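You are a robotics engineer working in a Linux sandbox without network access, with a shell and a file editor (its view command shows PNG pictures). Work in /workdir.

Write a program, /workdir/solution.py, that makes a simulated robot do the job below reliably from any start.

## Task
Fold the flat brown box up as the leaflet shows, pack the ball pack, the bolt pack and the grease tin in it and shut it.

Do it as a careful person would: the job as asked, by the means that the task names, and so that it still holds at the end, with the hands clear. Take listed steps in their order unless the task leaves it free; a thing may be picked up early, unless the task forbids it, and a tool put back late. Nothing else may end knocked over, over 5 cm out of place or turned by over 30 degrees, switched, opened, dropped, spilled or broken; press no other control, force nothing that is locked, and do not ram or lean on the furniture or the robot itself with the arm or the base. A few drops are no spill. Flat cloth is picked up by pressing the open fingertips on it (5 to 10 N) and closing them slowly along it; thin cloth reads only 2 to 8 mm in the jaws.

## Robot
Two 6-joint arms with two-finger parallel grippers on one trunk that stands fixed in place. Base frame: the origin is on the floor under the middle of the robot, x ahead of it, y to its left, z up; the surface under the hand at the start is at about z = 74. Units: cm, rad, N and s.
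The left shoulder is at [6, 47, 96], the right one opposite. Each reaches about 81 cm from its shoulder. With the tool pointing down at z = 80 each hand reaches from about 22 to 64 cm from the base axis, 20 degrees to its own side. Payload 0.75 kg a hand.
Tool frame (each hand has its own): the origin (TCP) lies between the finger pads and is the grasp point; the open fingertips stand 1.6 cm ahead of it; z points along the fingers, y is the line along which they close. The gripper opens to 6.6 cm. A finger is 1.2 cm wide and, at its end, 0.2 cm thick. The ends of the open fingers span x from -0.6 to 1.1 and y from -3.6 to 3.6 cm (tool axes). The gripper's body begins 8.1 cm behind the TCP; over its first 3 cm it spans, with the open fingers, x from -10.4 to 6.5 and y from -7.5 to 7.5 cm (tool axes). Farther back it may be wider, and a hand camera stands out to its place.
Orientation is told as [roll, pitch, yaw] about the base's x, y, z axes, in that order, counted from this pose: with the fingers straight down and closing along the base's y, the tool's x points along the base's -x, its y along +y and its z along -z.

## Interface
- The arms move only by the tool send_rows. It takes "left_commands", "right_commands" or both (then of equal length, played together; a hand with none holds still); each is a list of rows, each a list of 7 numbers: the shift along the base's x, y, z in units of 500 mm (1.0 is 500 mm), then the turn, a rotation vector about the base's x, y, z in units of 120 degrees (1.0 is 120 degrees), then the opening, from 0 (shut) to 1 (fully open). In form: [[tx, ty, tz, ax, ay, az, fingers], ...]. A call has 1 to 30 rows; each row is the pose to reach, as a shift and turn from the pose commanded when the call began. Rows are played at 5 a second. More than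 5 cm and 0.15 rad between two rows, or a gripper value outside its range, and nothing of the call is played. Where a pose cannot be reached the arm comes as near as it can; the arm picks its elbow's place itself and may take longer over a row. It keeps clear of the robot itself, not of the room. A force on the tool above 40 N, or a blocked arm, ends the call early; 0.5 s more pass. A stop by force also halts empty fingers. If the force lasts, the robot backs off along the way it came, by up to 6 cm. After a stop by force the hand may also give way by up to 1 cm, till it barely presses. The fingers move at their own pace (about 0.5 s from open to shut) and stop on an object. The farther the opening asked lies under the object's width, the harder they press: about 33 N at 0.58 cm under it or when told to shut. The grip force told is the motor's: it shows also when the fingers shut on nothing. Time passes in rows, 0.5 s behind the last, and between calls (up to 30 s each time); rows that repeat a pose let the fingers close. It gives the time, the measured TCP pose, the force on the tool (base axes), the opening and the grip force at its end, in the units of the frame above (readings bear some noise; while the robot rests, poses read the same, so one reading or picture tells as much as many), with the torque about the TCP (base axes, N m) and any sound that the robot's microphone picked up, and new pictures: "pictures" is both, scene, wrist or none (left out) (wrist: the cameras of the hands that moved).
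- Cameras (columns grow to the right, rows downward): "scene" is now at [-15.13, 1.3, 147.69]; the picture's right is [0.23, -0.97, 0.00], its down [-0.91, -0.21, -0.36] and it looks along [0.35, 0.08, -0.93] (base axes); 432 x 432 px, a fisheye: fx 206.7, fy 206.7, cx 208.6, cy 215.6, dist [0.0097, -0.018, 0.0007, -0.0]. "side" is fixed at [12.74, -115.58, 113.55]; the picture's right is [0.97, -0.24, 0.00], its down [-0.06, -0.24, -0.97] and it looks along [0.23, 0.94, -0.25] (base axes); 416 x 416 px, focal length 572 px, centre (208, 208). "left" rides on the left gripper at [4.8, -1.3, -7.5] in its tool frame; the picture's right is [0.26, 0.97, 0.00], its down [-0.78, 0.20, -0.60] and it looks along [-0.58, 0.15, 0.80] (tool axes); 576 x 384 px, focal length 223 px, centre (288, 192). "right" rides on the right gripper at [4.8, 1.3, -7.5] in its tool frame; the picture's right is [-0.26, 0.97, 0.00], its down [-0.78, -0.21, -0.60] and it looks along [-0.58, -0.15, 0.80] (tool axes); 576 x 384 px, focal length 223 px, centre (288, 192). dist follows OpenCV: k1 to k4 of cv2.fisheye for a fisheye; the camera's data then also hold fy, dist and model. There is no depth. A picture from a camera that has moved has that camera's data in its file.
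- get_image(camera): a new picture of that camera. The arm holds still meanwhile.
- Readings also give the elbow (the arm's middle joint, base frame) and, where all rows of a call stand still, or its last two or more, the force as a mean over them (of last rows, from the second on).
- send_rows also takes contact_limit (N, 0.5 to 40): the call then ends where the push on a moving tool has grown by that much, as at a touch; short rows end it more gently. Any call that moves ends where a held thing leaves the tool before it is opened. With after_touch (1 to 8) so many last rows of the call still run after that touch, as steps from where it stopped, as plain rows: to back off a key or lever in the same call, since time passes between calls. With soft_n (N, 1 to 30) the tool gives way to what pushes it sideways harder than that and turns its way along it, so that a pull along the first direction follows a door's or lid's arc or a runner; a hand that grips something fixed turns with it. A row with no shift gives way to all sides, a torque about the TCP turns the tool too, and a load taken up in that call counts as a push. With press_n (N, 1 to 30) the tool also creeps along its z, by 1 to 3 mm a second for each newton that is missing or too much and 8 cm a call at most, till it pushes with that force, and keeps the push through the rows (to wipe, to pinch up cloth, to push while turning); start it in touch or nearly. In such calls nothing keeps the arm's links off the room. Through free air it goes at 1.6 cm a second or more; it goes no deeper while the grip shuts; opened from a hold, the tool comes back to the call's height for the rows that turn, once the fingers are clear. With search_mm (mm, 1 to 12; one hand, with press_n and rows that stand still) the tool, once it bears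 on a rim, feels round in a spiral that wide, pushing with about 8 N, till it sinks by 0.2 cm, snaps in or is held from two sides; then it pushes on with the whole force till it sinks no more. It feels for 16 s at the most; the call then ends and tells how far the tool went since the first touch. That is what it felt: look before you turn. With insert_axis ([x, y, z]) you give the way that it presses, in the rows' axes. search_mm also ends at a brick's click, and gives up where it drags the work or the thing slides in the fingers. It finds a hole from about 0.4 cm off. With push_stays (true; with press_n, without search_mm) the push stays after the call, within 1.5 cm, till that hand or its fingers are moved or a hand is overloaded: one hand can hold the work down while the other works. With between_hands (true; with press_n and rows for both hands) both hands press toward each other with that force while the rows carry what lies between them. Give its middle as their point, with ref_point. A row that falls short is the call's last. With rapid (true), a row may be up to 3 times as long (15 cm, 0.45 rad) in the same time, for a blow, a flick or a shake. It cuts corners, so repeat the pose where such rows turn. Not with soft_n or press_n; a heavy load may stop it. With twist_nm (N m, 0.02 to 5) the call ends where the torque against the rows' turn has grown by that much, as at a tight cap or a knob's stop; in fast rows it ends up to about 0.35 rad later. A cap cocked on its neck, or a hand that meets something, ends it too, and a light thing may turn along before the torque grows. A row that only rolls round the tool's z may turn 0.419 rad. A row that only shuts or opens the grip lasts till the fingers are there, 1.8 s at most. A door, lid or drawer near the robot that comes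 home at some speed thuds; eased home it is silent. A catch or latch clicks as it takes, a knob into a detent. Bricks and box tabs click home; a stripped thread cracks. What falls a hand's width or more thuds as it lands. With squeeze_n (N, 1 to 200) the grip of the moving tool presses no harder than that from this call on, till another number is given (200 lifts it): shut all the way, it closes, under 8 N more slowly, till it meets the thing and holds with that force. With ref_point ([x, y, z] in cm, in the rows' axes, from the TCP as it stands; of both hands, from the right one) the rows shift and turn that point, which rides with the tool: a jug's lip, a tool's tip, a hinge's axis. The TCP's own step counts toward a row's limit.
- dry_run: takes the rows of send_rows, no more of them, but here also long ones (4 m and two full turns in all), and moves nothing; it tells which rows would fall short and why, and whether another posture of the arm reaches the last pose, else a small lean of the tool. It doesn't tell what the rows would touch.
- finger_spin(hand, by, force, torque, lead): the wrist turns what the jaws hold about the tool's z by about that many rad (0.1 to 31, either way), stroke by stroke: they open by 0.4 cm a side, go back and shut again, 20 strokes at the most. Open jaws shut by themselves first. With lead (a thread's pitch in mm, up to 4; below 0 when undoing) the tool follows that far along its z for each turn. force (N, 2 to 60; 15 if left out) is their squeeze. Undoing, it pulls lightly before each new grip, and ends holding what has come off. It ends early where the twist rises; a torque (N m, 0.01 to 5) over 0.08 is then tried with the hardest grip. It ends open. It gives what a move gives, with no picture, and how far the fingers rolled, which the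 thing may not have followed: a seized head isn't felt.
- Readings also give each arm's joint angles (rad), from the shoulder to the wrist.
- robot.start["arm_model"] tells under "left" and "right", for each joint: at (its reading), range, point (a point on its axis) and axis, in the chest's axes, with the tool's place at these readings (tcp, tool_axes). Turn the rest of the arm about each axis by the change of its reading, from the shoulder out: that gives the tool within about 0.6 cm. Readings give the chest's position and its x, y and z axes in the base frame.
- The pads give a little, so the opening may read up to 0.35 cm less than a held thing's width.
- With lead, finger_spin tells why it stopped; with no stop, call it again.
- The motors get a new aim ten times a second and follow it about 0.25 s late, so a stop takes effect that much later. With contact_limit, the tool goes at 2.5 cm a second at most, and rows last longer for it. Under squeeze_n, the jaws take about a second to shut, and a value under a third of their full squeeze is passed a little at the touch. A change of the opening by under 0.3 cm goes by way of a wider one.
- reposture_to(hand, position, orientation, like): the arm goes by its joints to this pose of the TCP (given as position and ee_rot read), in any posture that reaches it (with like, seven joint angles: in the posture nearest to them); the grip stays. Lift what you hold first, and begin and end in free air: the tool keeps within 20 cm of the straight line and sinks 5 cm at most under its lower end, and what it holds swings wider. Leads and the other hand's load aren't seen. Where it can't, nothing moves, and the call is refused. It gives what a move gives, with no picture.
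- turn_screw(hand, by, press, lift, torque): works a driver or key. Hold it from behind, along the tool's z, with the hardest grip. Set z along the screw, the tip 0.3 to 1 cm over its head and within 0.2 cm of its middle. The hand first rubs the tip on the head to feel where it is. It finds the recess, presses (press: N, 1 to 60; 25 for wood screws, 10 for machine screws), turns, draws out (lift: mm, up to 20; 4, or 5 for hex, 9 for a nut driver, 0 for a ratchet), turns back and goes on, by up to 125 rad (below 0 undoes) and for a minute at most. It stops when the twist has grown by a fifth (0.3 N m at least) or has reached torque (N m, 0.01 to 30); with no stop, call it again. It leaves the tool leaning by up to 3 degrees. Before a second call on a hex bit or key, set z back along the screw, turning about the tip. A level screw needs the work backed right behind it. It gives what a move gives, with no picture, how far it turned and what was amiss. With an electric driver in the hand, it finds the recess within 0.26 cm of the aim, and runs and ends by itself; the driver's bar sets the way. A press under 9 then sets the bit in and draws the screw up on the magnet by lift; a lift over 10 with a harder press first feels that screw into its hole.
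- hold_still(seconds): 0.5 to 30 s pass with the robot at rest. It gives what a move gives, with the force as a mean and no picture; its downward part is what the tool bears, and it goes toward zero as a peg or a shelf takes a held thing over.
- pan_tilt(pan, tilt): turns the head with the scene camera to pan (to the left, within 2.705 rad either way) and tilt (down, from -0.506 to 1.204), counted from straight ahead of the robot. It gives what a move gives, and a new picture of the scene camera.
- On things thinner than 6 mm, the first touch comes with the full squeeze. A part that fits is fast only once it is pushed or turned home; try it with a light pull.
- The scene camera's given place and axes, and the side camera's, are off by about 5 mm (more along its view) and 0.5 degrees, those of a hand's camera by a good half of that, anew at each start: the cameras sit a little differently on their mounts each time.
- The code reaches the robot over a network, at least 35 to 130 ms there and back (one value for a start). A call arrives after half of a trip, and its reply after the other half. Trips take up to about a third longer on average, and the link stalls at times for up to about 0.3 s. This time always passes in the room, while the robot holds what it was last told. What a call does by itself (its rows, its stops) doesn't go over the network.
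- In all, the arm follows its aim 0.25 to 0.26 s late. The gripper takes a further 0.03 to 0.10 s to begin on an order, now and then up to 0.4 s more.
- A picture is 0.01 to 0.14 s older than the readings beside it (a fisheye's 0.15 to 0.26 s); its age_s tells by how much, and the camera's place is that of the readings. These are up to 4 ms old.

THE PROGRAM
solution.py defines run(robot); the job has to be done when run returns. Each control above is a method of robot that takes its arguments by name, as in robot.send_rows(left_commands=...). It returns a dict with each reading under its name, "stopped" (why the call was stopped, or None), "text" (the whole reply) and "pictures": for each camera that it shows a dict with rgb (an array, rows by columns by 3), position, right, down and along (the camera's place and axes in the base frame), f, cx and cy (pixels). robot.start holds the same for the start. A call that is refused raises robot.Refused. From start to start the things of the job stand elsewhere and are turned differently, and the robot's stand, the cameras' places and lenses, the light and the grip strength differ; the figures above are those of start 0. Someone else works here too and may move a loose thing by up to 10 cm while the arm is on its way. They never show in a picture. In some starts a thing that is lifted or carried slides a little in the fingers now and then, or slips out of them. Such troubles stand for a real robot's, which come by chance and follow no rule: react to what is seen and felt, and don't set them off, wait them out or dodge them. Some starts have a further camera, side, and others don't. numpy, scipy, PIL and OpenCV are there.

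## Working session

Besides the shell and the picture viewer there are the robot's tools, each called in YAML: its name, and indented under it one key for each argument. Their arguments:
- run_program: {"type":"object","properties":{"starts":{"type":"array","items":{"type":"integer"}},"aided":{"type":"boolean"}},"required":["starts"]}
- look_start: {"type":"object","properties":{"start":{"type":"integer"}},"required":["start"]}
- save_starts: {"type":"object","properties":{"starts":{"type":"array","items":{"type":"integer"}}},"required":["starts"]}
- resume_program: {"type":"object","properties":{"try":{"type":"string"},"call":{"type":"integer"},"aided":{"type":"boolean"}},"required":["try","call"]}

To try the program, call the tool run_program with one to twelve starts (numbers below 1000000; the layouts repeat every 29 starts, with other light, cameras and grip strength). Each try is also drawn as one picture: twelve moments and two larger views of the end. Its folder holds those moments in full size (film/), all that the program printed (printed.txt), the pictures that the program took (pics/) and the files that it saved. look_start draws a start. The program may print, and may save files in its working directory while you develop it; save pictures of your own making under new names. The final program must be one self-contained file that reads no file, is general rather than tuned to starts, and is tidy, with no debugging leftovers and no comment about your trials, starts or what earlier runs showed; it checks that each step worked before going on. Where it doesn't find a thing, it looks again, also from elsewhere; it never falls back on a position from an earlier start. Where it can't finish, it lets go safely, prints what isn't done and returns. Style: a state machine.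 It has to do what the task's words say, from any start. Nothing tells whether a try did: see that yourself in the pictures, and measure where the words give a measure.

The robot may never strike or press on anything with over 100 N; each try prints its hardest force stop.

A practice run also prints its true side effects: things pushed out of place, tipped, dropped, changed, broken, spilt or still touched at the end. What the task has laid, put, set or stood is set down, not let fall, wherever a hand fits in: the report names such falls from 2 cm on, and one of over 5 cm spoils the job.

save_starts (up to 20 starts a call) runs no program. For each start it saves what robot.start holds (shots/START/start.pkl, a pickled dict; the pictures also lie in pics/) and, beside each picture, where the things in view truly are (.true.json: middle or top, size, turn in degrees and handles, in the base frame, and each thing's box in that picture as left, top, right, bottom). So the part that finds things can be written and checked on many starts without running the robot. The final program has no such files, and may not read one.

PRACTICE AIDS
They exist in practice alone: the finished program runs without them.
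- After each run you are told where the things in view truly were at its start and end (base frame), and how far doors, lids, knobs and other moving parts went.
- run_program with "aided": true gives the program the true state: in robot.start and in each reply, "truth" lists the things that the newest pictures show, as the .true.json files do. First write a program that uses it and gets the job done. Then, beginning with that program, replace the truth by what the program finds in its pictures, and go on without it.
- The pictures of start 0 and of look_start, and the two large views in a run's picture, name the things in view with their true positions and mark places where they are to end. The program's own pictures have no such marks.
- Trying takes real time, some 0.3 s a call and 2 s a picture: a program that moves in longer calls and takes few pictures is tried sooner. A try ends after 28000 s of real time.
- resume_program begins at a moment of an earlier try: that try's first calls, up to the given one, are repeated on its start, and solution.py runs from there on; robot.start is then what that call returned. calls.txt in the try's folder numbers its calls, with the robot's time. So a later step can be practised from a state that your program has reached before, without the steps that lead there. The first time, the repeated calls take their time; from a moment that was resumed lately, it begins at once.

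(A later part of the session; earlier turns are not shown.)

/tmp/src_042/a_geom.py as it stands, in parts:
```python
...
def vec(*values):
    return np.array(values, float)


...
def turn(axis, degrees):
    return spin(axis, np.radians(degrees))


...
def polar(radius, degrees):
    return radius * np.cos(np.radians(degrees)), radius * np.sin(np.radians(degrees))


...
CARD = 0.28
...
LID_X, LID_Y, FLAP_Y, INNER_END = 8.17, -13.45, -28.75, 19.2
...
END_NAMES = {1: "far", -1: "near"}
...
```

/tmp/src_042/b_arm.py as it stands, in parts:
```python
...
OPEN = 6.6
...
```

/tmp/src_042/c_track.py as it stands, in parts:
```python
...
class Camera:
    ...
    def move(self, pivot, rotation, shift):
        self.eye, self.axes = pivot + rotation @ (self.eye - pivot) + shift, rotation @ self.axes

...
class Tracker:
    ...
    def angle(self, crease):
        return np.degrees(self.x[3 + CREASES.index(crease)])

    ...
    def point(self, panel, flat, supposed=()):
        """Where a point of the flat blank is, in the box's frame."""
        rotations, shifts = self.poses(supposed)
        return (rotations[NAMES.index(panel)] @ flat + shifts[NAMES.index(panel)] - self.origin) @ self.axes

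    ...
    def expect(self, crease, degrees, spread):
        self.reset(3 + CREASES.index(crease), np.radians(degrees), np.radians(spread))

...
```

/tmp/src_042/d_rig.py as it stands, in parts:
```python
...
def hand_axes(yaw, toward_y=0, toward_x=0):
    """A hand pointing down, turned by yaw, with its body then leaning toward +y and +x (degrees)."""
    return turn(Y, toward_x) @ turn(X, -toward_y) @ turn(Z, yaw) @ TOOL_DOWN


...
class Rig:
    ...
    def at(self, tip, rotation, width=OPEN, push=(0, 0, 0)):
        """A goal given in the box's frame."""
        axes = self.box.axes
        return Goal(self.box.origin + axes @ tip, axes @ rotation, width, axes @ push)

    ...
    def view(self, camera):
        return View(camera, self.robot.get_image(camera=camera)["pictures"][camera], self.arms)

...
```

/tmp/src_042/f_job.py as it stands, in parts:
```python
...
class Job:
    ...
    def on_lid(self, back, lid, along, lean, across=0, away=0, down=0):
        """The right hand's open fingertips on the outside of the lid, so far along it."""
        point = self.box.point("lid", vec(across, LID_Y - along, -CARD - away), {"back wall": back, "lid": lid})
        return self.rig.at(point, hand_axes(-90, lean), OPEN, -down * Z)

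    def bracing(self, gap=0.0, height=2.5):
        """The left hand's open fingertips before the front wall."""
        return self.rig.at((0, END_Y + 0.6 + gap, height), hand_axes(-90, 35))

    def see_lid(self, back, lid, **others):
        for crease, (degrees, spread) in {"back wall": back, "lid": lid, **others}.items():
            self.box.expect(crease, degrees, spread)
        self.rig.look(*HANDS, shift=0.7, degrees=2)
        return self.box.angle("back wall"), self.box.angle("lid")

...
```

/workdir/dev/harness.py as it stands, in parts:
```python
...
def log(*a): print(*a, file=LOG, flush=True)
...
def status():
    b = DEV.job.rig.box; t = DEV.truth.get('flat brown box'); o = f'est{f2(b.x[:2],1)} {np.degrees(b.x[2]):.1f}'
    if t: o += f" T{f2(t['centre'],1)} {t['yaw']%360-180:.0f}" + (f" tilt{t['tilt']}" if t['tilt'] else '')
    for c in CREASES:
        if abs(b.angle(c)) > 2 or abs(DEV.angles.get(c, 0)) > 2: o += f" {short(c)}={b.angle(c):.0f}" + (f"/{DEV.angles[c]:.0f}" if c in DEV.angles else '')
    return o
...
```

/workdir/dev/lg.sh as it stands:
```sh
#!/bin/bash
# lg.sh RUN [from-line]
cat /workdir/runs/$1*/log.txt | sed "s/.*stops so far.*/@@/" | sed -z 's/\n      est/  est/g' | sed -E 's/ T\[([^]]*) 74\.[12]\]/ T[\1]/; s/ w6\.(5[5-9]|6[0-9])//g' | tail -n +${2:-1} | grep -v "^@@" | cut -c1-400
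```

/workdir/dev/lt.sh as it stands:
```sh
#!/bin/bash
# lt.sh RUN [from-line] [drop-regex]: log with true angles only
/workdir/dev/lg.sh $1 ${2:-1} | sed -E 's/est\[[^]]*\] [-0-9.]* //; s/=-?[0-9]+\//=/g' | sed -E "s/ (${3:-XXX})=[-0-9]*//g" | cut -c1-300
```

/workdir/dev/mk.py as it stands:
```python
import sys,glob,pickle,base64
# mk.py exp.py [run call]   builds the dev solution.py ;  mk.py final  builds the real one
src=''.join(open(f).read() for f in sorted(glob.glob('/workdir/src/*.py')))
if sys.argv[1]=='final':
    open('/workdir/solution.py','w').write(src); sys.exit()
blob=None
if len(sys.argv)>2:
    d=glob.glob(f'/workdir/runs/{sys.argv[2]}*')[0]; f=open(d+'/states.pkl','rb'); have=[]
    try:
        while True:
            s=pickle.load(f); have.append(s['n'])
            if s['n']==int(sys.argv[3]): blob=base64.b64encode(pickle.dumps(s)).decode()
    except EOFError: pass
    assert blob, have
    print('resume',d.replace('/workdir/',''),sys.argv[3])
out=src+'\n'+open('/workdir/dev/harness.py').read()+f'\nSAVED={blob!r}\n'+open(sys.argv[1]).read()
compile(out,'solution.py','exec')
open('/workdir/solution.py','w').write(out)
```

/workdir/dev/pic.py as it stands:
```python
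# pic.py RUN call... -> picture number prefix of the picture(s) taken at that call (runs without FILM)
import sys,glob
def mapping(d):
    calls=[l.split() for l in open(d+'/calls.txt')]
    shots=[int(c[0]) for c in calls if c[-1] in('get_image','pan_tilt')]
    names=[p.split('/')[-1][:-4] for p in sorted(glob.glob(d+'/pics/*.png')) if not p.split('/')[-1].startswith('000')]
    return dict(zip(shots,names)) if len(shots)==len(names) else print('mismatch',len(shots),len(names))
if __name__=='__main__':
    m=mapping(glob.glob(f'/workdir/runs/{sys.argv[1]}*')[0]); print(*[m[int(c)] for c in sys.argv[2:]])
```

View /workdir/v/o.png

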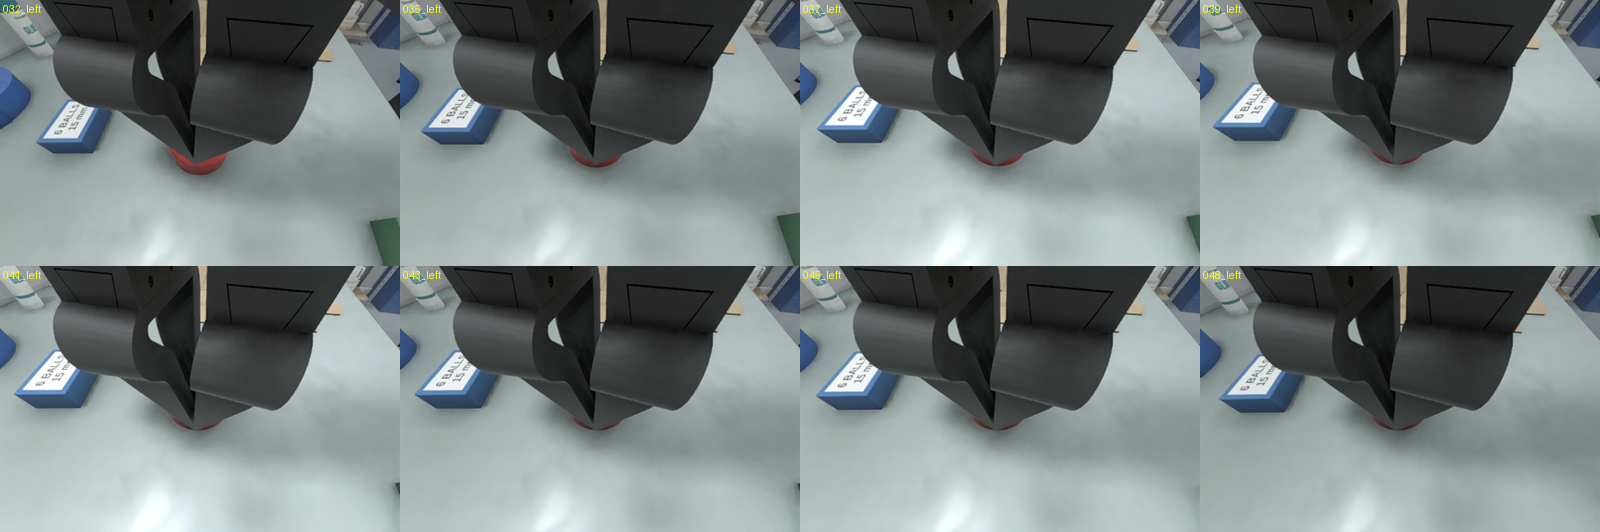

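```bash
cd /workdir; for d in runs/041_* runs/042_*; do L=$(grep -n "== tuck in the wings" $d/log.txt | head -1 | cut -d: -f1); [ -z "$L" ] && continue; echo $d; dev/lg.sh ${d#runs/} $((L+3)) | sed -E 's/ (FS|NS|FFE|NFE|FBE|NBE|FW|WT|IW|flap)=[-0-9\/]*//g; s/ e[0-9.]+ / /g; s/ w0.0.//' | awk '/see left/{print; exit} /\|r.*\|l|see right/{print}' | cut -c1-170; done
```

```text
runs/041_start0
381 see right 1 est[38.1 -4.0] 0.4 T[38.5 -4.0] 1 BW=91/90 lid=25/28 FWG=56/56 NWG=56/56
382 t=707 |r [4.83 -2.81 13.94] d[0.16 -0.13 0.01] F[13 3 -2] |l [-7.16 -0.70 13.11] d[0.61 0.24 0.04] F[-5 8 -0]
383 t=711 |r [5.11 0.78 9.89] d[0.44 -0.26 0.37] F[6 -1 6] |l [-7.49 2.23 7.73] d[0.29 0.23 -0.11] F[-4 1 -0]
384 t=713 |r [7.44 -0.68 11.33] d[-0.06 0.03 -0.07] F[5 4 -3] |l [-11.47 1.52 10.90] d[0.00 -0.09 0.03] F[0 1 -3]
385 see left 1 est[38.5 -4.2] 5.1 T[39.0 -4.1] 6 BW=89/90 lid=51/56 FWG=88/88 NWG=88/88
runs/041_start3
388 see right 1 est[38.0 -4.1] 1.1 T[38.0 -3.8] 1 BW=90/90 lid=26/26 FWG=55/56 NWG=57/57
389 t=726 |r [4.87 -2.99 14.09] d[0.20 -0.08 0.09] F[14 3 -1] |l [-7.29 -1.24 13.14] d[0.48 -0.07 -0.02] F[-4 8 0]
390 t=730 |r [4.97 1.05 10.08] d[0.30 0.01 0.55] F[6 -2 6] |l [-7.70 2.05 7.69] d[0.07 0.04 -0.16] F[-4 -0 0]
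391 t=732 |r [7.49 -0.62 11.38] d[-0.01 0.09 -0.01] F[7 4 -3] |l [-11.41 1.46 10.81] d[0.06 -0.15 -0.06] F[1 0 -4]
392 see left 1 est[38.2 -4.1] 6.8 T[38.3 -3.5] 9 BW=88/90 lid=52/53 FWG=88/88 NWG=88/87
runs/041_start4
398 see right 1 est[37.7 -4.2] 0.4 T[38.3 -4.1] 1 BW=91/90 lid=26/30 FWG=54/55 NWG=57/57
399 t=744 |r [4.73 -2.76 13.88] d[0.06 -0.11 -0.01] F[11 3 -2] |l [-7.33 -0.67 13.02] d[0.44 0.25 -0.01] F[-5 8 2]
400 t=748 |r [4.97 0.80 9.82] d[0.30 -0.24 0.29] F[5 -2 5] |l [-7.60 2.23 7.63] d[0.18 0.22 -0.22] F[-4 1 -0]
401 t=751 |r [7.34 -0.69 11.28] d[-0.16 0.02 -0.12] F[6 3 -3] |l [-11.50 1.69 10.77] d[-0.03 0.09 -0.09] F[0 1 -3]
402 see left 1 est[38.0 -4.2] 5.5 T[38.4 -4.1] 6 BW=89/90 lid=52/55 FWG=88/88 NWG=88/88
runs/041_start6
409 see right 1 est[37.6 -4.1] 1.0 T[37.8 -4.3] 1 BW=90/90 lid=27/30 FWG=57/58 NWG=54/54
410 t=734 |r [4.91 -2.80 13.80] d[0.24 -0.16 -0.06] F[13 4 -2] |l [-8.75 -1.58 12.93] d[-0.98 -0.66 -0.04] F[-8 9 1]
411 t=737 |r [4.01 1.28 9.16] d[-0.66 0.24 -0.37] F[3 -1 2] |l [-7.52 1.64 8.41] d[0.26 -0.37 0.56] F[-2 -1 4]
412 t=740 |r [7.09 -0.53 11.38] d[-0.41 0.18 -0.01] F[5 3 -3] |l [-11.48 1.32 10.74] d[-0.01 -0.28 -0.13] F[1 0 -4]
413 see left -1 est[37.6 -4.1] 1.0 T[43.8 3.1] -51 BW=89/86 lid=54/22 FWG=88/83 NWG=88/54
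runs/041_start7
382 see right 1 est[37.5 -4.2] 0.9 T[38.2 -4.0] 1 BW=90/90 lid=27/28 FWG=57/58 NWG=58/57
383 t=723 |r [4.76 -2.68 13.98] d[0.08 -0.05 0.13] F[12 4 -1] |l [-7.25 -0.83 13.05] d[0.53 0.08 0.09] F[-5 7 -0]
384 t=727 |r [4.90 0.91 9.97] d[0.23 -0.13 0.44] F[5 -2 5] |l [-7.64 2.17 7.75] d[0.13 0.17 -0.10] F[-3 0 0]
385 t=730 |r [7.36 -0.69 11.32] d[-0.14 0.02 -0.08] F[6 4 -3] |l [-11.42 1.58 10.92] d[0.05 -0.02 0.06] F[0 1 -3]
386 see left 1 est[37.8 -4.1] 5.4 T[38.6 -3.8] 6 BW=89/90 lid=52/54 FWG=88/88 NWG=88/88
runs/041_start8
398 see right 1 est[37.6 -4.3] 0.0 T[37.6 -4.3] 0 BW=91/90 lid=27/29 FWG=58/59 NWG=56/56
399 t=714 |r [4.94 -2.57 13.72] d[0.27 -0.20 -0.01] F[13 2 -1] |l [-7.36 -0.85 12.78] d[0.42 -0.19 -0.03] F[-4 7 0]
400 t=717 |r [4.84 0.98 9.53] d[0.17 -0.06 0.00] F[6 -1 4] |l [-7.68 1.86 7.89] d[0.10 -0.14 0.05] F[-4 -0 2]
401 t=720 |r [7.45 -0.67 11.52] d[-0.05 0.04 0.12] F[6 3 -3] |l [-11.46 1.28 10.91] d[0.01 -0.33 0.05] F[1 -0 -4]
402 see left 1 est[38.2 -3.7] 0.6 T[38.1 -3.7] 0 BW=92/90 lid=54/53 FWG=88/88 NWG=88/88
runs/041_start9
409 see left 1 est[37.8 -4.9] 1.6 T[37.8 -4.5] 2 BW=91/90 lid=26/30 FWG=53/54 NWG=55/56
runs/042_start1
400 see right 1 est[37.8 -3.7] 0.5 T[38.2 -3.9] 1 BW=90/90 lid=27/28 FWG=59/59 NWG=55/56
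401 t=725 |r [4.88 -2.80 13.93] d[0.21 -0.06 0.02] F[11 3 -2] |l [-7.19 -0.79 12.87] d[0.49 -0.04 -0.04] F[-3 4 0]
402 t=729 |r [5.14 0.71 9.82] d[0.46 -0.30 0.27] F[6 -2 7] |l [-7.55 2.33 7.36] d[0.13 0.21 -0.27] F[-4 1 0]
403 t=731 |r [7.55 -0.70 11.24] d[0.05 0.01 -0.16] F[6 3 -3] |l [-11.51 1.69 10.62] d[0.11 -0.04 -0.05] F[0 0 -4]
404 see left 1 est[38.2 -3.7] 6.8 T[38.8 -3.7] 8 BW=89/90 lid=52/54 FWG=88/88 NWG=88/88
runs/042_start12
382 see right 1 est[37.5 -3.5] 0.8 T[38.3 -4.0] 0 BW=93/90 lid=27/28 FWG=53/54 NWG=56/56
383 t=687 |r [4.88 -2.16 13.54] d[0.20 -0.11 0.04] F[13 3 -2] |l [-7.17 0.08 12.38] d[0.52 0.16 -0.10] F[-5 7 0]
384 t=690 |r [5.07 1.05 9.12] d[0.40 -0.36 0.11] F[7 -1 6] |l [-7.46 2.77 6.73] d[0.22 0.26 -0.35] F[-3 -0 -1]
385 t=693 |r [7.35 -0.65 11.28] d[-0.15 0.06 -0.12] F[6 4 -3] |l [-11.64 2.12 10.00] d[-0.02 -0.04 -0.14] F[-0 0 -4]
386 see left 1 est[37.9 -3.1] 4.8 T[38.7 -3.7] 6 BW=90/90 lid=53/60 FWG=88/88 NWG=88/88
runs/042_start2
387 see right 1 est[37.5 -3.7] 0.3 T[37.6 -4.0] 0 BW=89/90 lid=27/29 FWG=56/57 NWG=56/56
388 t=701 |r [4.75 -2.86 13.96] d[0.08 -0.08 0.03] F[12 3 -2] |l [-7.25 -0.78 12.91] d[0.43 0.03 -0.01] F[-5 8 2]
389 t=705 |r [5.00 0.75 9.97] d[0.33 -0.20 0.34] F[5 -2 5] |l [-7.59 2.11 7.40] d[0.09 0.04 -0.31] F[-4 -0 -0]
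390 t=707 |r [7.41 -0.66 11.35] d[-0.09 0.05 -0.05] F[7 3 -2] |l [-11.60 1.56 10.66] d[0.02 -0.10 -0.09] F[1 1 -3]
391 see left 1 est[38.0 -3.7] 5.8 T[38.1 -4.0] 6 BW=89/90 lid=50/54 FWG=88/88 NWG=88/88
runs/042_start5
409 see right 1 est[37.7 -3.7] 0.5 T[37.7 -4.2] 0 BW=90/90 lid=28/28 FWG=49/50 NWG=55/55
410 t=748 |r [4.84 -2.63 13.73] d[0.17 -0.01 -0.10] F[13 3 -2] |l [-8.41 -1.47 13.04] d[-0.73 -0.82 0.26] F[-8 7 1]
411 t=749 |r [4.16 -2.22 13.70] d[-0.51 0.39 -0.13] F[6 1 -3] |l [-7.03 -1.10 13.13] d[0.66 -0.45 0.35] F[-7 7 2]
412 t=752 |r [3.79 1.74 10.20] d[-0.88 0.76 0.59] F[3 -0 9] |l [-5.65 2.16 8.45] d[2.03 0.07 0.77] F[-1 -2 4]
413 t=755 |r [6.28 0.40 12.11] d[-1.22 1.12 0.71] F[-0 1 5] |l [-11.50 1.38 10.84] d[0.12 -0.30 0.12] F[0 -0 -4]
414 see left -1 est[37.7 -3.7] 0.5 T[43.9 -0.8 74.4] -46 tilt2 BW=89/90 lid=54/29 FWG=88/131 NWG=88/55
runs/042_start9
412 see right 1 est[38.3 -4.6] 1.8 T[38.2 -4.1] 2 BW=92/90 lid=26/28 FWG=55/57 NWG=56/56
413 t=728 |r [4.87 -2.56 13.63] d[0.19 -0.27 -0.03] F[12 2 -2] |l [-7.20 -0.21 12.61] d[0.49 0.09 -0.05] F[-6 8 0]
414 t=731 |r [5.17 0.86 9.45] d[0.50 -0.45 0.31] F[7 -2 6] |l [-7.59 2.45 6.96] d[0.09 0.03 -0.26] F[-4 1 0]
415 t=734 |r [7.40 -0.80 11.31] d[-0.10 -0.09 -0.08] F[6 3 -3] |l [-11.35 2.06 10.25] d[0.27 0.01 -0.03] F[-0 -0 -3]
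416 see left 1 est[38.6 -4.4] 4.6 T[39.0 -4.0] 10 BW=88/90 lid=50/54 FWG=88/88 NWG=88/88
```

```bash
cd /workdir; python3 dev/pic.py 042_start5 408 409 414; python3 dev/pic.py 042_start2 386 387; python3 dev/pic.py 041_start6 408 409; python3 dev/ov.py 042_start5 2 700 $(python3 dev/pic.py 042_start5 408)@409 $(python3 dev/pic.py 042_start5 409)@409; cp v/o.png v/a.png;  python3 dev/ov.py 042_start2 2 700 $(python3 dev/pic.py 042_start2 386)@387 $(python3 dev/pic.py 042_start2 387)@387; python3 -c "
from PIL import Image
a,b=Image.open('v/a.png'),Image.open('v/o.png'); W=Image.new('RGB',(a.width,a.height+b.height)); W.paste(a,(0,0)); W.paste(b,(0,a.height)); W.save('v/o.png')"
```

```text
447_left 448_right 453_left
422_left 423_right
445_left 446_right
```

View /workdir/v/o.png

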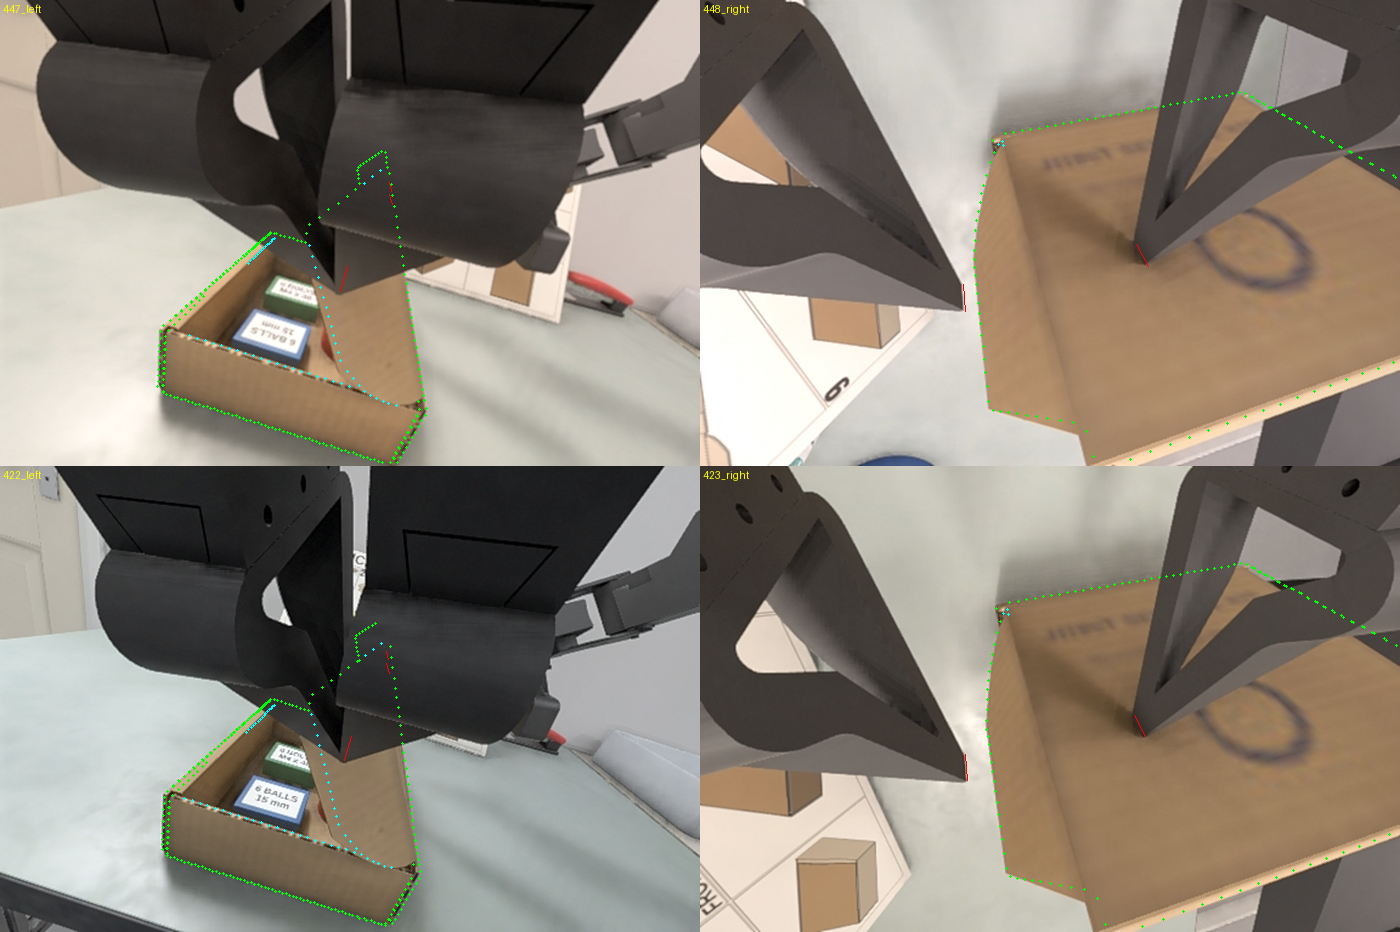

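```bash
cd /workdir; cat > dev/e22.py <<'E'
def experiment(j):
    rig, box, self = j.rig, j.box, j
    def on_wing(s, lid, fold, depth):
        wing = END_NAMES[s] + " wing"
        return box.point(wing, vec(s * (LID_X + depth), LID_Y - 10, -CARD / 2), {"lid": lid, wing: fold})
    def spanning(lid, fold, push=0):
        drop = polar(3.1, fold)[1] + 0.35 + min(push, 4) / 7
        tilt = turn(vec(0, *polar(1, 90 - lid)), np.degrees(np.arcsin(drop / OPEN)))
        return rig.at(on_wing(1, lid, fold, 3.1) - OPEN / 2 * tilt @ X, tilt @ hand_axes(-90, -60), OPEN, -push * X)
    def poking(lid, fold, push=0, away=0):
        return rig.at(on_wing(-1, lid, fold, 3.4) + vec(-0.43 - 0.6 * away, 0, away), hand_axes(0, 10, -34), 0, push * X)
    def pinch(*stages):
        for stage in stages:
            rig.move({"right": [spanning(*stage)], "left": [poking(*stage)]}, step=0.5)
            rig.view('left'); rig.view('right'); rig.view('scene'); log('   ', stage, status())
    start = lid = box.angle('lid')
    pinch((start, 40), (start, 56), (start, 70, 2), (lid, 85, 3), (lid, 97, 3.5), (lid, 108, 4), (lid, 108, 6.5), (34, 108, 6.5), (40, 108, 6.5), (45, 108, 6.5), (50, 108, 6.5))
E
python3 dev/mk.py dev/e22.py 042_start5 409
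```

```text
resume runs/042_start5 409
```

resume_program:
  try: "runs/042_start5"
  call: 409
  aided: true

```text
start 5: the program ran to its end; ended at 758 s after 44 calls; force stops 1, the hardest at 40 N; side effects: none; picture: runs/045_start5/film.png
truly, at the start (base frame, cm): flat brown box middle [37.2, -16.6, 74.1], turned -174.0 degrees; ball pack middle [29.7, 25.6, 75.0], turned 98.0 degrees; flat brown box inside top [37.2, -16.8, 74.3], turned -174.0 degrees; bolt pack middle [53.2, 10.7, 75.0], turned -98.0 degrees; grease tin middle [42.9, 12.5, 75.0], turned 4.0 degrees; flat brown box back wall middle [38.3, -27.4, 74.1], turned to -0.0 degrees (shut 90.0, open 0.0); flat brown box right side middle [26.0, -17.7, 74.1], turned to -0.0 degrees (shut 90.0, open 0.0); flat brown box left side middle [48.5, -15.5, 74.1], turned to -0.0 degrees (shut 90.0, open 0.0); flat brown box front wall middle [36.2, -5.8, 74.1], turned to -0.0 degrees (shut 90.0, open 0.0); flat brown box right back ear middle [27.0, -28.4, 74.1], turned to 0.0 degrees (shut 90.0, open 0.0); flat brown box left back ear middle [49.5, -26.2, 74.1], turned to 0.0 degrees (shut 90.0, open 0.0); flat brown box wall top middle [35.9, -2.9, 74.1], turned to -0.0 degrees (shut 90.0, open 0.0); flat brown box right front ear middle [24.9, -7.0, 74.1], turned to -0.0 degrees (shut 90.0, open 0.0); flat brown box left front ear middle [47.4, -4.8, 74.1], turned to -0.0 degrees (shut 90.0, open 0.0); flat brown box inner wall middle [35.6, 0.1, 74.1], turned to -0.0 degrees (shut 90.0, open 0.0); flat brown box lid middle [39.3, -37.6, 74.1], turned to 0.0 degrees (shut 90.0, open 0.0)
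truly, at the end (base frame, cm): flat brown box middle [33.4, -7.5, 74.1], turned 179.0 degrees; ball pack middle [29.7, 25.6, 75.0], turned 98.0 degrees; flat brown box inside top [33.4, -7.7, 74.3], turned 179.0 degrees; bolt pack middle [53.1, 26.4, 75.0], turned -90.0 degrees; grease tin middle [39.1, 17.8, 75.0], turned 2.0 degrees; flat brown box left side middle [42.5, -7.6, 76.8], turned to 81.7 degrees (shut 90.0, open 0.0); flat brown box left front ear middle [44.2, 2.6, 76.5], turned to -32.7 degrees (shut 90.0, open 0.0); flat brown box right side middle [22.2, -7.3, 74.7], turned to 12.1 degrees (shut 90.0, open 0.0); flat brown box left back ear middle [43.7, -18.0, 76.6], turned to -29.8 degrees (shut 90.0, open 0.0); flat brown box front wall middle [33.6, 3.3, 74.2], turned to 0.2 degrees (shut 90.0, open 0.0); flat brown box right front ear middle [22.4, 3.5, 74.7], turned to -0.1 degrees (shut 90.0, open 0.0); flat brown box wall top middle [33.7, 6.3, 74.2], turned to 0.2 degrees (shut 90.0, open 0.0); flat brown box back wall middle [33.2, -18.3, 74.1], turned to -0.0 degrees (shut 90.0, open 0.0); flat brown box right back ear middle [22.0, -18.1, 74.7], turned to -0.0 degrees (shut 90.0, open 0.0); flat brown box inner wall middle [33.7, 9.3, 74.2], turned to 0.0 degrees (shut 90.0, open 0.0); leaflet middle [64.8, -19.1, 87.3], turned -89.0 degrees
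truly, parts that move: flat brown box back wall turns from 90 (shut) to 0 (open) degrees: -0 at the start, -0.1 to 0.1 on the way, -0 at the end; flat brown box right side turns from 90 (shut) to 0 (open) degrees: -0 at the start, -0 to 33.3 on the way, 12.1 at the end; flat brown box left side turns from 90 (shut) to 0 (open) degrees: -0 at the start, -0 to 158.4 on the way, 81.7 at the end; flat brown box front wall turns from 90 (shut) to 0 (open) degrees: -0 at the start, -0 to 0.7 on the way, 0.2 at the end; flat brown box right back ear turns from 90 (shut) to 0 (open) degrees: 0 at the start, 0 to 0.1 on the way, -0 at the end; flat brown box left back ear turns from 90 (shut) to 0 (open) degrees: 0 at the start, -68.1 to 0 on the way, -29.8 at the end; flat brown box wall top turns from 90 (shut) to 0 (open) degrees: -0 at the start, -0 to 0.3 on the way, 0.2 at the end; flat brown box right front ear turns from 90 (shut) to 0 (open) degrees: -0 at the start, -0.1 to -0 on the way, -0.1 at the end
```

```bash
cd /workdir; dev/lt.sh 045 1 "FS|NS|FFE|NFE|FBE|NBE|FW|WT|IW|flap" | cut -c1-200
```

```text
410 t=744 |r [11.57 -3.35 17.40] d[4.02 -0.42 3.42] e4.5 F[-8 -3 0] |l [-12.89 -5.63 18.49] d[-1.59 -3.92 5.15] e5.9 F[-2 9 -0] w0.00
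    (np.float64(28.032070870297982), 40) T[33.4 -7.5] -1 BW=-0 lid=28 FWG=0 NWG=55
414 t=745 |r [11.12 -3.21 17.19] d[4.06 -0.57 3.36] e4.7 F[-9 -4 1] |l [-12.25 -5.26 18.09] d[-1.64 -4.13 5.06] e6.2 F[2 -10 -0] w0.00
    (np.float64(28.032070870297982), 56) T[33.4 -7.5] -1 BW=-0 lid=28 FWG=0 NWG=55
418 t=747 |r [10.08 -2.75 17.07] d[3.50 -0.17 3.26] e3.8 F[-10 -5 1] |l [-10.56 -4.70 18.04] d[-0.66 -3.93 5.20] e6.4 F[1 -10 -0] w0.00
    (np.float64(28.032070870297982), 70, 2) T[33.4 -7.5] -1 BW=-0 lid=28 FWG=0 NWG=55
422 t=748 |r [9.19 -2.55 16.88] d[3.29 -0.01 3.10] e3.4 F[-12 -5 1] |l [-9.32 -4.16 17.91] d[-0.29 -3.59 5.17] e6.5 F[0 -0 -1] w0.00
    (np.float64(28.032070870297982), 85, 3) T[33.4 -7.5] -1 BW=-0 lid=28 FWG=0 NWG=55
426 t=750 |r [8.62 -2.52 16.96] d[3.34 0.04 3.17] e3.1 F[11 5 -3] |l [-8.56 -4.17 18.04] d[-0.23 -3.61 5.30] e6.5 F[-2 7 0] w0.00
    (np.float64(28.032070870297982), 97, 3.5) T[33.4 -7.5] -1 BW=-0 lid=28 FWG=0 NWG=55
430 t=751 |r [7.84 -2.56 16.97] d[3.16 0.05 3.15] e2.9 F[11 5 -2] |l [-7.64 -4.14 18.09] d[0.04 -3.48 5.30] e6.8 F[-3 8 -0] w0.00
    (np.float64(28.032070870297982), 108, 4) T[33.4 -7.5] -1 BW=-0 lid=28 FWG=0 NWG=55
434 t=752 |r [7.14 -2.11 16.79] d[2.47 0.51 2.96] e2.6 F[11 5 -1] |l [-6.53 -3.75 18.22] d[1.15 -3.10 5.43] e7.4 F[-2 6 -0] w0.00
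    (np.float64(28.032070870297982), 108, 6.5) T[33.4 -7.5] -1 BW=-0 lid=28 FWG=0 NWG=55
438 t=754 |r [7.13 -1.38 16.23] d[2.46 0.40 3.03] e1.9 F[-3 -2 1] |l [-6.62 -3.19 17.46] d[1.06 -3.26 5.50] e7.5 F[3 -10 -1] w0.00
    (34, 108, 6.5) T[33.4 -7.5] -1 BW=-0 lid=28 FWG=0 NWG=55
442 t=755 |r [7.11 -0.51 15.72] d[2.44 0.49 3.23] e1.9 F[-6 -3 1] |l [-6.71 -2.58 16.64] d[0.97 -3.28 5.57] e7.6 F[2 -8 -0] w0.00
    (40, 108, 6.5) T[33.4 -7.5] -1 BW=-0 lid=28 FWG=0 NWG=55
446 t=757 |r [6.86 0.03 14.86] d[2.19 0.44 3.03] e2.3 F[-2 -1 2] |l [-6.88 -1.99 15.59] d[0.80 -3.15 5.33] e7.5 F[1 -9 -1] w0.00
    (45, 108, 6.5) T[33.4 -7.5] -1 BW=-0 lid=28 FWG=0 NWG=55
450 t=758 |r [6.83 0.52 14.11] d[2.15 0.41 2.97] e2.2 F[-0 -1 1] |l [-6.95 -1.48 14.55] d[0.73 -3.03 5.12] e7.4 F[0 -4 1] w0.00
    (50, 108, 6.5) T[33.4 -7.5] -1 BW=-0 lid=28 FWG=0 NWG=55
END 453 t=758 T[33.4 -7.5] -1 BW=-0 lid=28 FWG=0 NWG=55
```

```bash
cd /workdir; grep -n "^== " runs/042_start2/log.txt | tail -7; cat > dev/e22.py <<'E'
LID0 = 36; DL = vec(0, 0, 0); DR = vec(0, 0, 0)
def experiment(j):
    rig, box, self = j.rig, j.box, j
    def on_wing(s, lid, fold, depth):
        wing = END_NAMES[s] + " wing"
        return box.point(wing, vec(s * (LID_X + depth), LID_Y - 10, -CARD / 2), {"lid": lid, wing: fold})
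    def spanning(lid, fold, push=0):
        drop = polar(3.1, fold)[1] + 0.35 + min(push, 4) / 7
        tilt = turn(vec(0, *polar(1, 90 - lid)), np.degrees(np.arcsin(drop / OPEN)))
        return rig.at(DR + on_wing(1, lid, fold, 3.1) - OPEN / 2 * tilt @ X, tilt @ hand_axes(-90, -60), OPEN, -push * X)
    def poking(lid, fold, push=0, away=0):
        return rig.at(DL + on_wing(-1, lid, fold, 3.4) + vec(-0.43 - 0.6 * away, 0, away), hand_axes(0, 10, -34), 0, push * X)
    def pinch(*stages):
        for stage in stages:
            rig.move({"right": [spanning(*stage)], "left": [poking(*stage)]}, step=0.5)
            rig.view('left'); rig.view('right'); log('     ', [round(float(s)) for s in stage], status())
    rig.move({"left": [self.bracing(3, 9), self.bracing(2)]}, rest=1, free=True)
    back, lid = self.see_lid((box.angle("back wall"), 4), (box.angle("lid"), 4))
    stages = [(40, 2, 13.3), (55, 7, 13.3), (70, 11, 13), (80, 13, 12), (88, 16, 11), (90, LID0 + 3, 10)]
    rig.move({"left": [self.bracing()],
              "right": [self.on_lid(back, lid, stages[0][2] + beyond, lean, 7.5, away) for beyond, lean, away in ((9.5, -50, 1), (6, -58, 4), (0, -58, 3))]},
             rest=1, free=True)
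    rig.move({"right": [self.on_lid(*stage, -58, 7.5) for stage in stages]}, step=1.5, rest=10, free=True)
    box.expect("back wall", 90, 2); box.expect("lid", LID0, 3)
    around = [self.bracing(3, 9), rig.at((-12, 14, 16), hand_axes(-45, 8, -3), 0)]
    rig.move({"left": around + [poking(box.angle("lid"), 40, 0, away) for away in (4, 1.5)]}, rest=1, free=True)
    start = lid = self.see_lid((90, 2), (box.angle("lid"), 4))[1]
    pinch((start, 40), (start, 56), (start, 70, 2), (lid, 85, 3), (lid, 97, 3.5), (lid, 108, 4), (max(lid, 30), 108, 4), (40, 108, 4), (50, 108, 4), (60, 108, 4))
E
N=$(grep "^== tip the lid" runs/042_start2/log.txt | awk '{print $(NF-1)}'); sed -n "$(grep -n '^== tip the lid' runs/042_start2/log.txt | cut -d: -f1),+10p" runs/042_start2/log.txt | cut -c1-100; python3 dev/mk.py dev/e22.py 042_start2 $((N+7))
```

```text
415:== pack the bolt pack 342 t=620
430:== pack the grease tin 356 t=641
445:== tip the lid over 370 t=661
459:== tuck in the wings 384 t=691
472:== tuck in the flap 397 t=714
482:== press the lid shut 406 t=729
489:== take the hands away 414 t=743
== tip the lid over 370 t=661
371 t=665 |l [-0.05 7.78 7.51] d[-0.05 -0.02 0.01] e0.2 F[-0 -0 2] w4.05
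372 see left 1 est[37.7 5.9] 1.6 T[37.6 5.4 74.1] 2 FS=92/90 NS=90/90 FFE=89/90 NFE=89/90 FBE=84/86 
373 t=667 |l [-0.03 7.71 3.35] d[-0.03 -0.09 0.05] e0.1 F[-0 -1 1] w4.05
374 t=668 |l [-0.00 7.71 3.30] d[-0.00 -0.09 -0.00] e0.2 F[1 -1 6] w0.88
375 t=670 |l [0.25 8.24 3.29] d[0.25 0.44 -0.01] e0.5 F[-4 6 3] w0.88
376 t=672 |l [0.14 7.94 3.29] d[0.14 0.14 -0.01] e0.5 F[-5 7 0] w3.99
377 t=673 |l [0.19 7.78 8.50] d[0.19 -0.02 -0.00] e0.3 F[-0 0 -2] w3.99
378 t=677 |l [-0.01 10.77 2.40] d[-0.01 0.02 -0.10] e0.5 F[-4 4 3] w6.40
379 see left 1 est[37.5 -3.6] -0.2 T[37.6 -3.9 74.1] 0 FS=92/90 NS=90/90 FFE=89/90 NFE=89/90 FBE=84/
380 see right 1 est[37.5 -3.7] -0.1 T[37.6 -3.9 74.1] 0 FS=92/90 NS=90/90 FFE=89/90 NFE=89/90 FBE=84
resume runs/042_start2 377
```

resume_program:
  try: "runs/042_start2"
  call: 377
  aided: true

```text
start 2: the program ran to its end; ended at 710 s after 39 calls; force stops 0; side effects: kit box lid is still touched; kit box right dust is still touched; kit box left dust is still touched; picture: runs/046_start2/film.png
truly, at the start (base frame, cm): flat brown box middle [40.1, -5.7, 74.1], turned -174.0 degrees; ball pack middle [46.1, 25.2, 75.0], turned -84.0 degrees; flat brown box inside top [40.1, -5.9, 74.3], turned -174.0 degrees; bolt pack middle [58.5, 23.0, 75.0], turned -61.0 degrees; grease tin middle [33.4, 19.5, 75.0], turned -3.0 degrees; flat brown box right side middle [28.9, -6.8, 74.1], turned to -0.0 degrees (shut 90.0, open 0.0); flat brown box right front ear middle [27.8, 3.9, 74.1], turned to -0.0 degrees (shut 90.0, open 0.0); flat brown box right back ear middle [29.9, -17.5, 74.1], turned to 0.0 degrees (shut 90.0, open 0.0); flat brown box front wall middle [39.1, 5.1, 74.1], turned to -0.0 degrees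 (shut 90.0, open 0.0); flat brown box back wall middle [41.2, -16.5, 74.1], turned to -0.0 degrees (shut 90.0, open 0.0); flat brown box wall top middle [38.8, 8.1, 74.1], turned to -0.0 degrees (shut 90.0, open 0.0); flat brown box inner wall middle [38.5, 11.0, 74.1], turned to -0.0 degrees (shut 90.0, open 0.0); flat brown box right lid wing middle [32.1, -28.1, 74.1], turned to 0.0 degrees (shut 90.0, open 0.0); flat brown box left side middle [51.4, -4.6, 74.1], turned to -0.0 degrees (shut 90.0, open 0.0); flat brown box lid middle [42.2, -26.7, 74.1], turned to 0.0 degrees (shut 90.0, open 0.0); flat brown box left front ear middle [50.3, 6.1, 74.1], turned to -0.0 degrees (shut 90.0, open 0.0)
truly, at the end (base frame, cm): flat brown box middle [38.1, -4.3, 74.2], turned -174.0 degrees; ball pack middle [34.3, -1.6, 75.4], turned -82.0 degrees; flat brown box inside top [38.1, -4.4, 74.4], turned -174.0 degrees; bolt pack middle [40.4, -1.0, 75.3], turned -83.0 degrees; grease tin middle [38.0, -7.7, 75.4], turned 3.0 degrees; flat brown box left lid wing middle [46.0, -4.0, 82.6], turned to 100.4 degrees (shut 90.0, open 0.0); flat brown box right lid wing middle [30.6, -5.5, 82.7], turned to 108.0 degrees (shut 90.0, open 0.0); flat brown box lid middle [38.3, -6.2, 84.0], turned to 53.3 degrees (shut 90.0, open 0.0); flat brown box right side middle [29.5, -5.1, 76.9], turned to 89.5 degrees (shut 90.0, open 0.0); flat brown box right front ear middle [31.6, 3.0, 76.9], turned to 89.6 degrees (shut 90.0, open 0.0); flat brown box left side middle [46.7, -3.4, 76.8], turned to 90.2 degrees (shut 90.0, open 0.0); flat brown box lid flap middle [37.6, 1.4, 86.9], turned to 84.5 degrees (shut 90.0, open 0.0); flat brown box wall top middle [37.3, 3.5, 79.5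], turned to 87.8 degrees (shut 90.0, open 0.0); flat brown box left back ear middle [44.5, -11.5, 76.8], turned to 90.0 degrees (shut 90.0, open 0.0); flat brown box inner wall middle [37.4, 3.2, 76.9], turned to 91.4 degrees (shut 90.0, open 0.0); flat brown box front wall middle [37.3, 3.9, 76.9], turned to 89.5 degrees (shut 90.0, open 0.0)
truly, parts that move: flat brown box right side turns from 90 (shut) to 0 (open) degrees: -0 at the start, -0 to 153.4 on the way, 89.5 at the end; flat brown box right front ear turns from 90 (shut) to 0 (open) degrees: -0 at the start, -53.9 to 145 on the way, 89.6 at the end; flat brown box right back ear turns from 90 (shut) to 0 (open) degrees: 0 at the start, -53.9 to 144.6 on the way, 89.5 at the end; flat brown box front wall turns from 90 (shut) to 0 (open) degrees: -0 at the start, -0.1 to 90.5 on the way, 89.5 at the end; flat brown box back wall turns from 90 (shut) to 0 (open) degrees: -0 at the start, -1.6 to 90.5 on the way, 90.1 at the end; flat brown box wall top turns from 90 (shut) to 0 (open) degrees: -0 at the start, -0.3 to 97.2 on the way, 87.8 at the end; flat brown box inner wall turns from 90 (shut) to 0 (open) degrees: -0 at the start, -0 to 108.9 on the way, 91.4 at the end; flat brown box right lid wing turns from 90 (shut) to 0 (open) degrees: 0 at the start, 0 to 112.6 on the way, 108 at the end
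```

```bash
cd /workdir; dev/lt.sh 046 1 "FS|NS|FFE|NFE|FBE|NBE|FW|WT|IW|flap" | cut -c1-200
```

```text
378 t=676 |l [-0.01 10.81 2.37] d[-0.01 0.06 -0.13] e0.3 F[-3 3 3]
379 see left 1 T[38.2 -3.9] 0 BW=40 FWG=58 NWG=56
380 see right 1 T[38.2 -3.9] 0 BW=40 FWG=58 NWG=56
381 t=681 |l [0.14 8.90 2.56] d[0.14 0.15 0.06] e0.4 F[-3 4 2] |r [7.23 -24.51 9.64] d[-0.27 -0.04 -0.03] e0.4 F[0 0 3]
383 t=690 |r [7.91 -2.19 13.46] d[0.41 -0.11 0.07] e0.2 F[-4 -3 3]
384 t=695 |l [-12.17 -0.68 13.91] d[0.03 -0.09 0.10] e0.5 F[1 -1 2] w0.03
385 see left 1 T[38.2 -4.0] 0 BW=90 lid=37 FWG=58 NWG=56
386 see right 1 T[38.2 -4.0] 1 BW=90 lid=37 FWG=58 NWG=56
387 t=697 |r [7.50 -2.39 13.44] d[-0.05 -0.02 -0.16] e0.6 F[-7 -4 2] |l [-11.36 -1.22 12.83] d[-0.07 -0.01 -0.06] e0.3 F[-2 6 1] w0.03
      [32, 40] T[38.1 -3.9] 1 BW=90 lid=30 FWG=58 NWG=56
390 t=699 |r [7.16 -2.22 13.31] d[0.10 -0.12 -0.14] e0.8 F[-8 -4 2] |l [-10.84 -0.88 12.61] d[-0.22 -0.23 0.07] e0.3 F[1 -8 -1] w0.03
      [32, 56] T[38.1 -3.9] 1 BW=90 lid=29 FWG=58 NWG=57
393 t=700 |r [6.51 -2.05 13.18] d[-0.07 -0.01 -0.23] e0.6 F[-7 -4 2] |l [-9.95 -0.57 12.52] d[-0.05 -0.27 0.19] e0.7 F[-1 -7 -1] w0.03
      [32, 70, 2] T[38.1 -3.9] 1 BW=90 lid=29 FWG=73 NWG=71
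396 t=701 |r [5.88 -1.99 13.16] d[-0.03 0.01 -0.23] e0.7 F[-6 -5 2] |l [-9.06 -0.31 12.43] d[-0.03 -0.21 0.22] e0.8 F[-2 -4 -0] w0.03
      [32, 85, 3] T[38.1 -3.9] 1 BW=90 lid=30 FWG=86 NWG=87
399 t=703 |r [5.41 -2.12 13.26] d[0.13 -0.11 -0.14] e0.8 F[10 2 -2] |l [-8.28 -0.12 12.12] d[0.04 -0.03 -0.08] e0.7 F[-6 7 0] w0.03
      [32, 97, 4] T[38.2 -3.9] 1 BW=90 lid=29 FWG=95 NWG=100
402 t=704 |r [4.80 -2.19 13.42] d[0.13 -0.12 -0.02] e0.8 F[13 5 -1] |l [-7.30 -0.08 12.20] d[0.38 0.11 -0.06] e0.7 F[-5 8 0] w0.03
      [32, 108, 4] T[37.9 -3.9] 3 BW=88 lid=29 FWG=100 NWG=112
405 t=705 |r [4.77 -2.19 13.43] d[0.10 -0.12 -0.01] e0.8 F[12 3 -3] |l [-7.28 -0.09 12.21] d[0.41 0.10 -0.05] e0.7 F[-5 7 1] w0.03
      [32, 108, 4] T[37.9 -3.8] 3 BW=88 lid=28 FWG=100 NWG=113
408 t=706 |r [4.83 -1.23 12.64] d[0.16 -0.21 0.14] e0.4 F[-5 -6 4] |l [-7.35 0.74 11.09] d[0.33 0.06 0.01] e0.8 F[-0 -6 -2] w0.03
      [40, 108, 4] T[37.9 -3.9] 4 BW=89 lid=35 FWG=100 NWG=111
411 t=708 |r [4.90 -0.23 11.36] d[0.22 -0.33 0.21] e0.4 F[-3 -5 6] |l [-7.52 1.58 9.33] d[0.16 0.05 -0.12] e0.6 F[-6 2 2] w0.03
      [50, 108, 4] T[38.0 -4.2] 5 BW=90 lid=43 FWG=101 NWG=109
414 t=710 |r [5.02 0.62 9.90] d[0.35 -0.35 0.28] e0.3 F[5 -2 5] |l [-7.59 2.21 7.48] d[0.10 0.13 -0.22] e0.8 F[-4 -0 -1] w0.03
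      [60, 108, 4] T[38.1 -4.3] 6 BW=90 lid=53 FWG=100 NWG=108
END 416 t=710 T[38.1 -4.3] 6 BW=90 lid=53 FWG=100 NWG=108
```

```bash
cd /workdir; sed -i 's/^    start = lid = self.see_lid((90, 2), (box.angle("lid"), 4))\[1\]/    self.see_lid((90, 2), (box.angle("lid"), 4)); start = lid = LID0 + 3/' dev/e22.py; python3 dev/mk.py dev/e22.py 042_start2 377
```

```text
resume runs/042_start2 377
```

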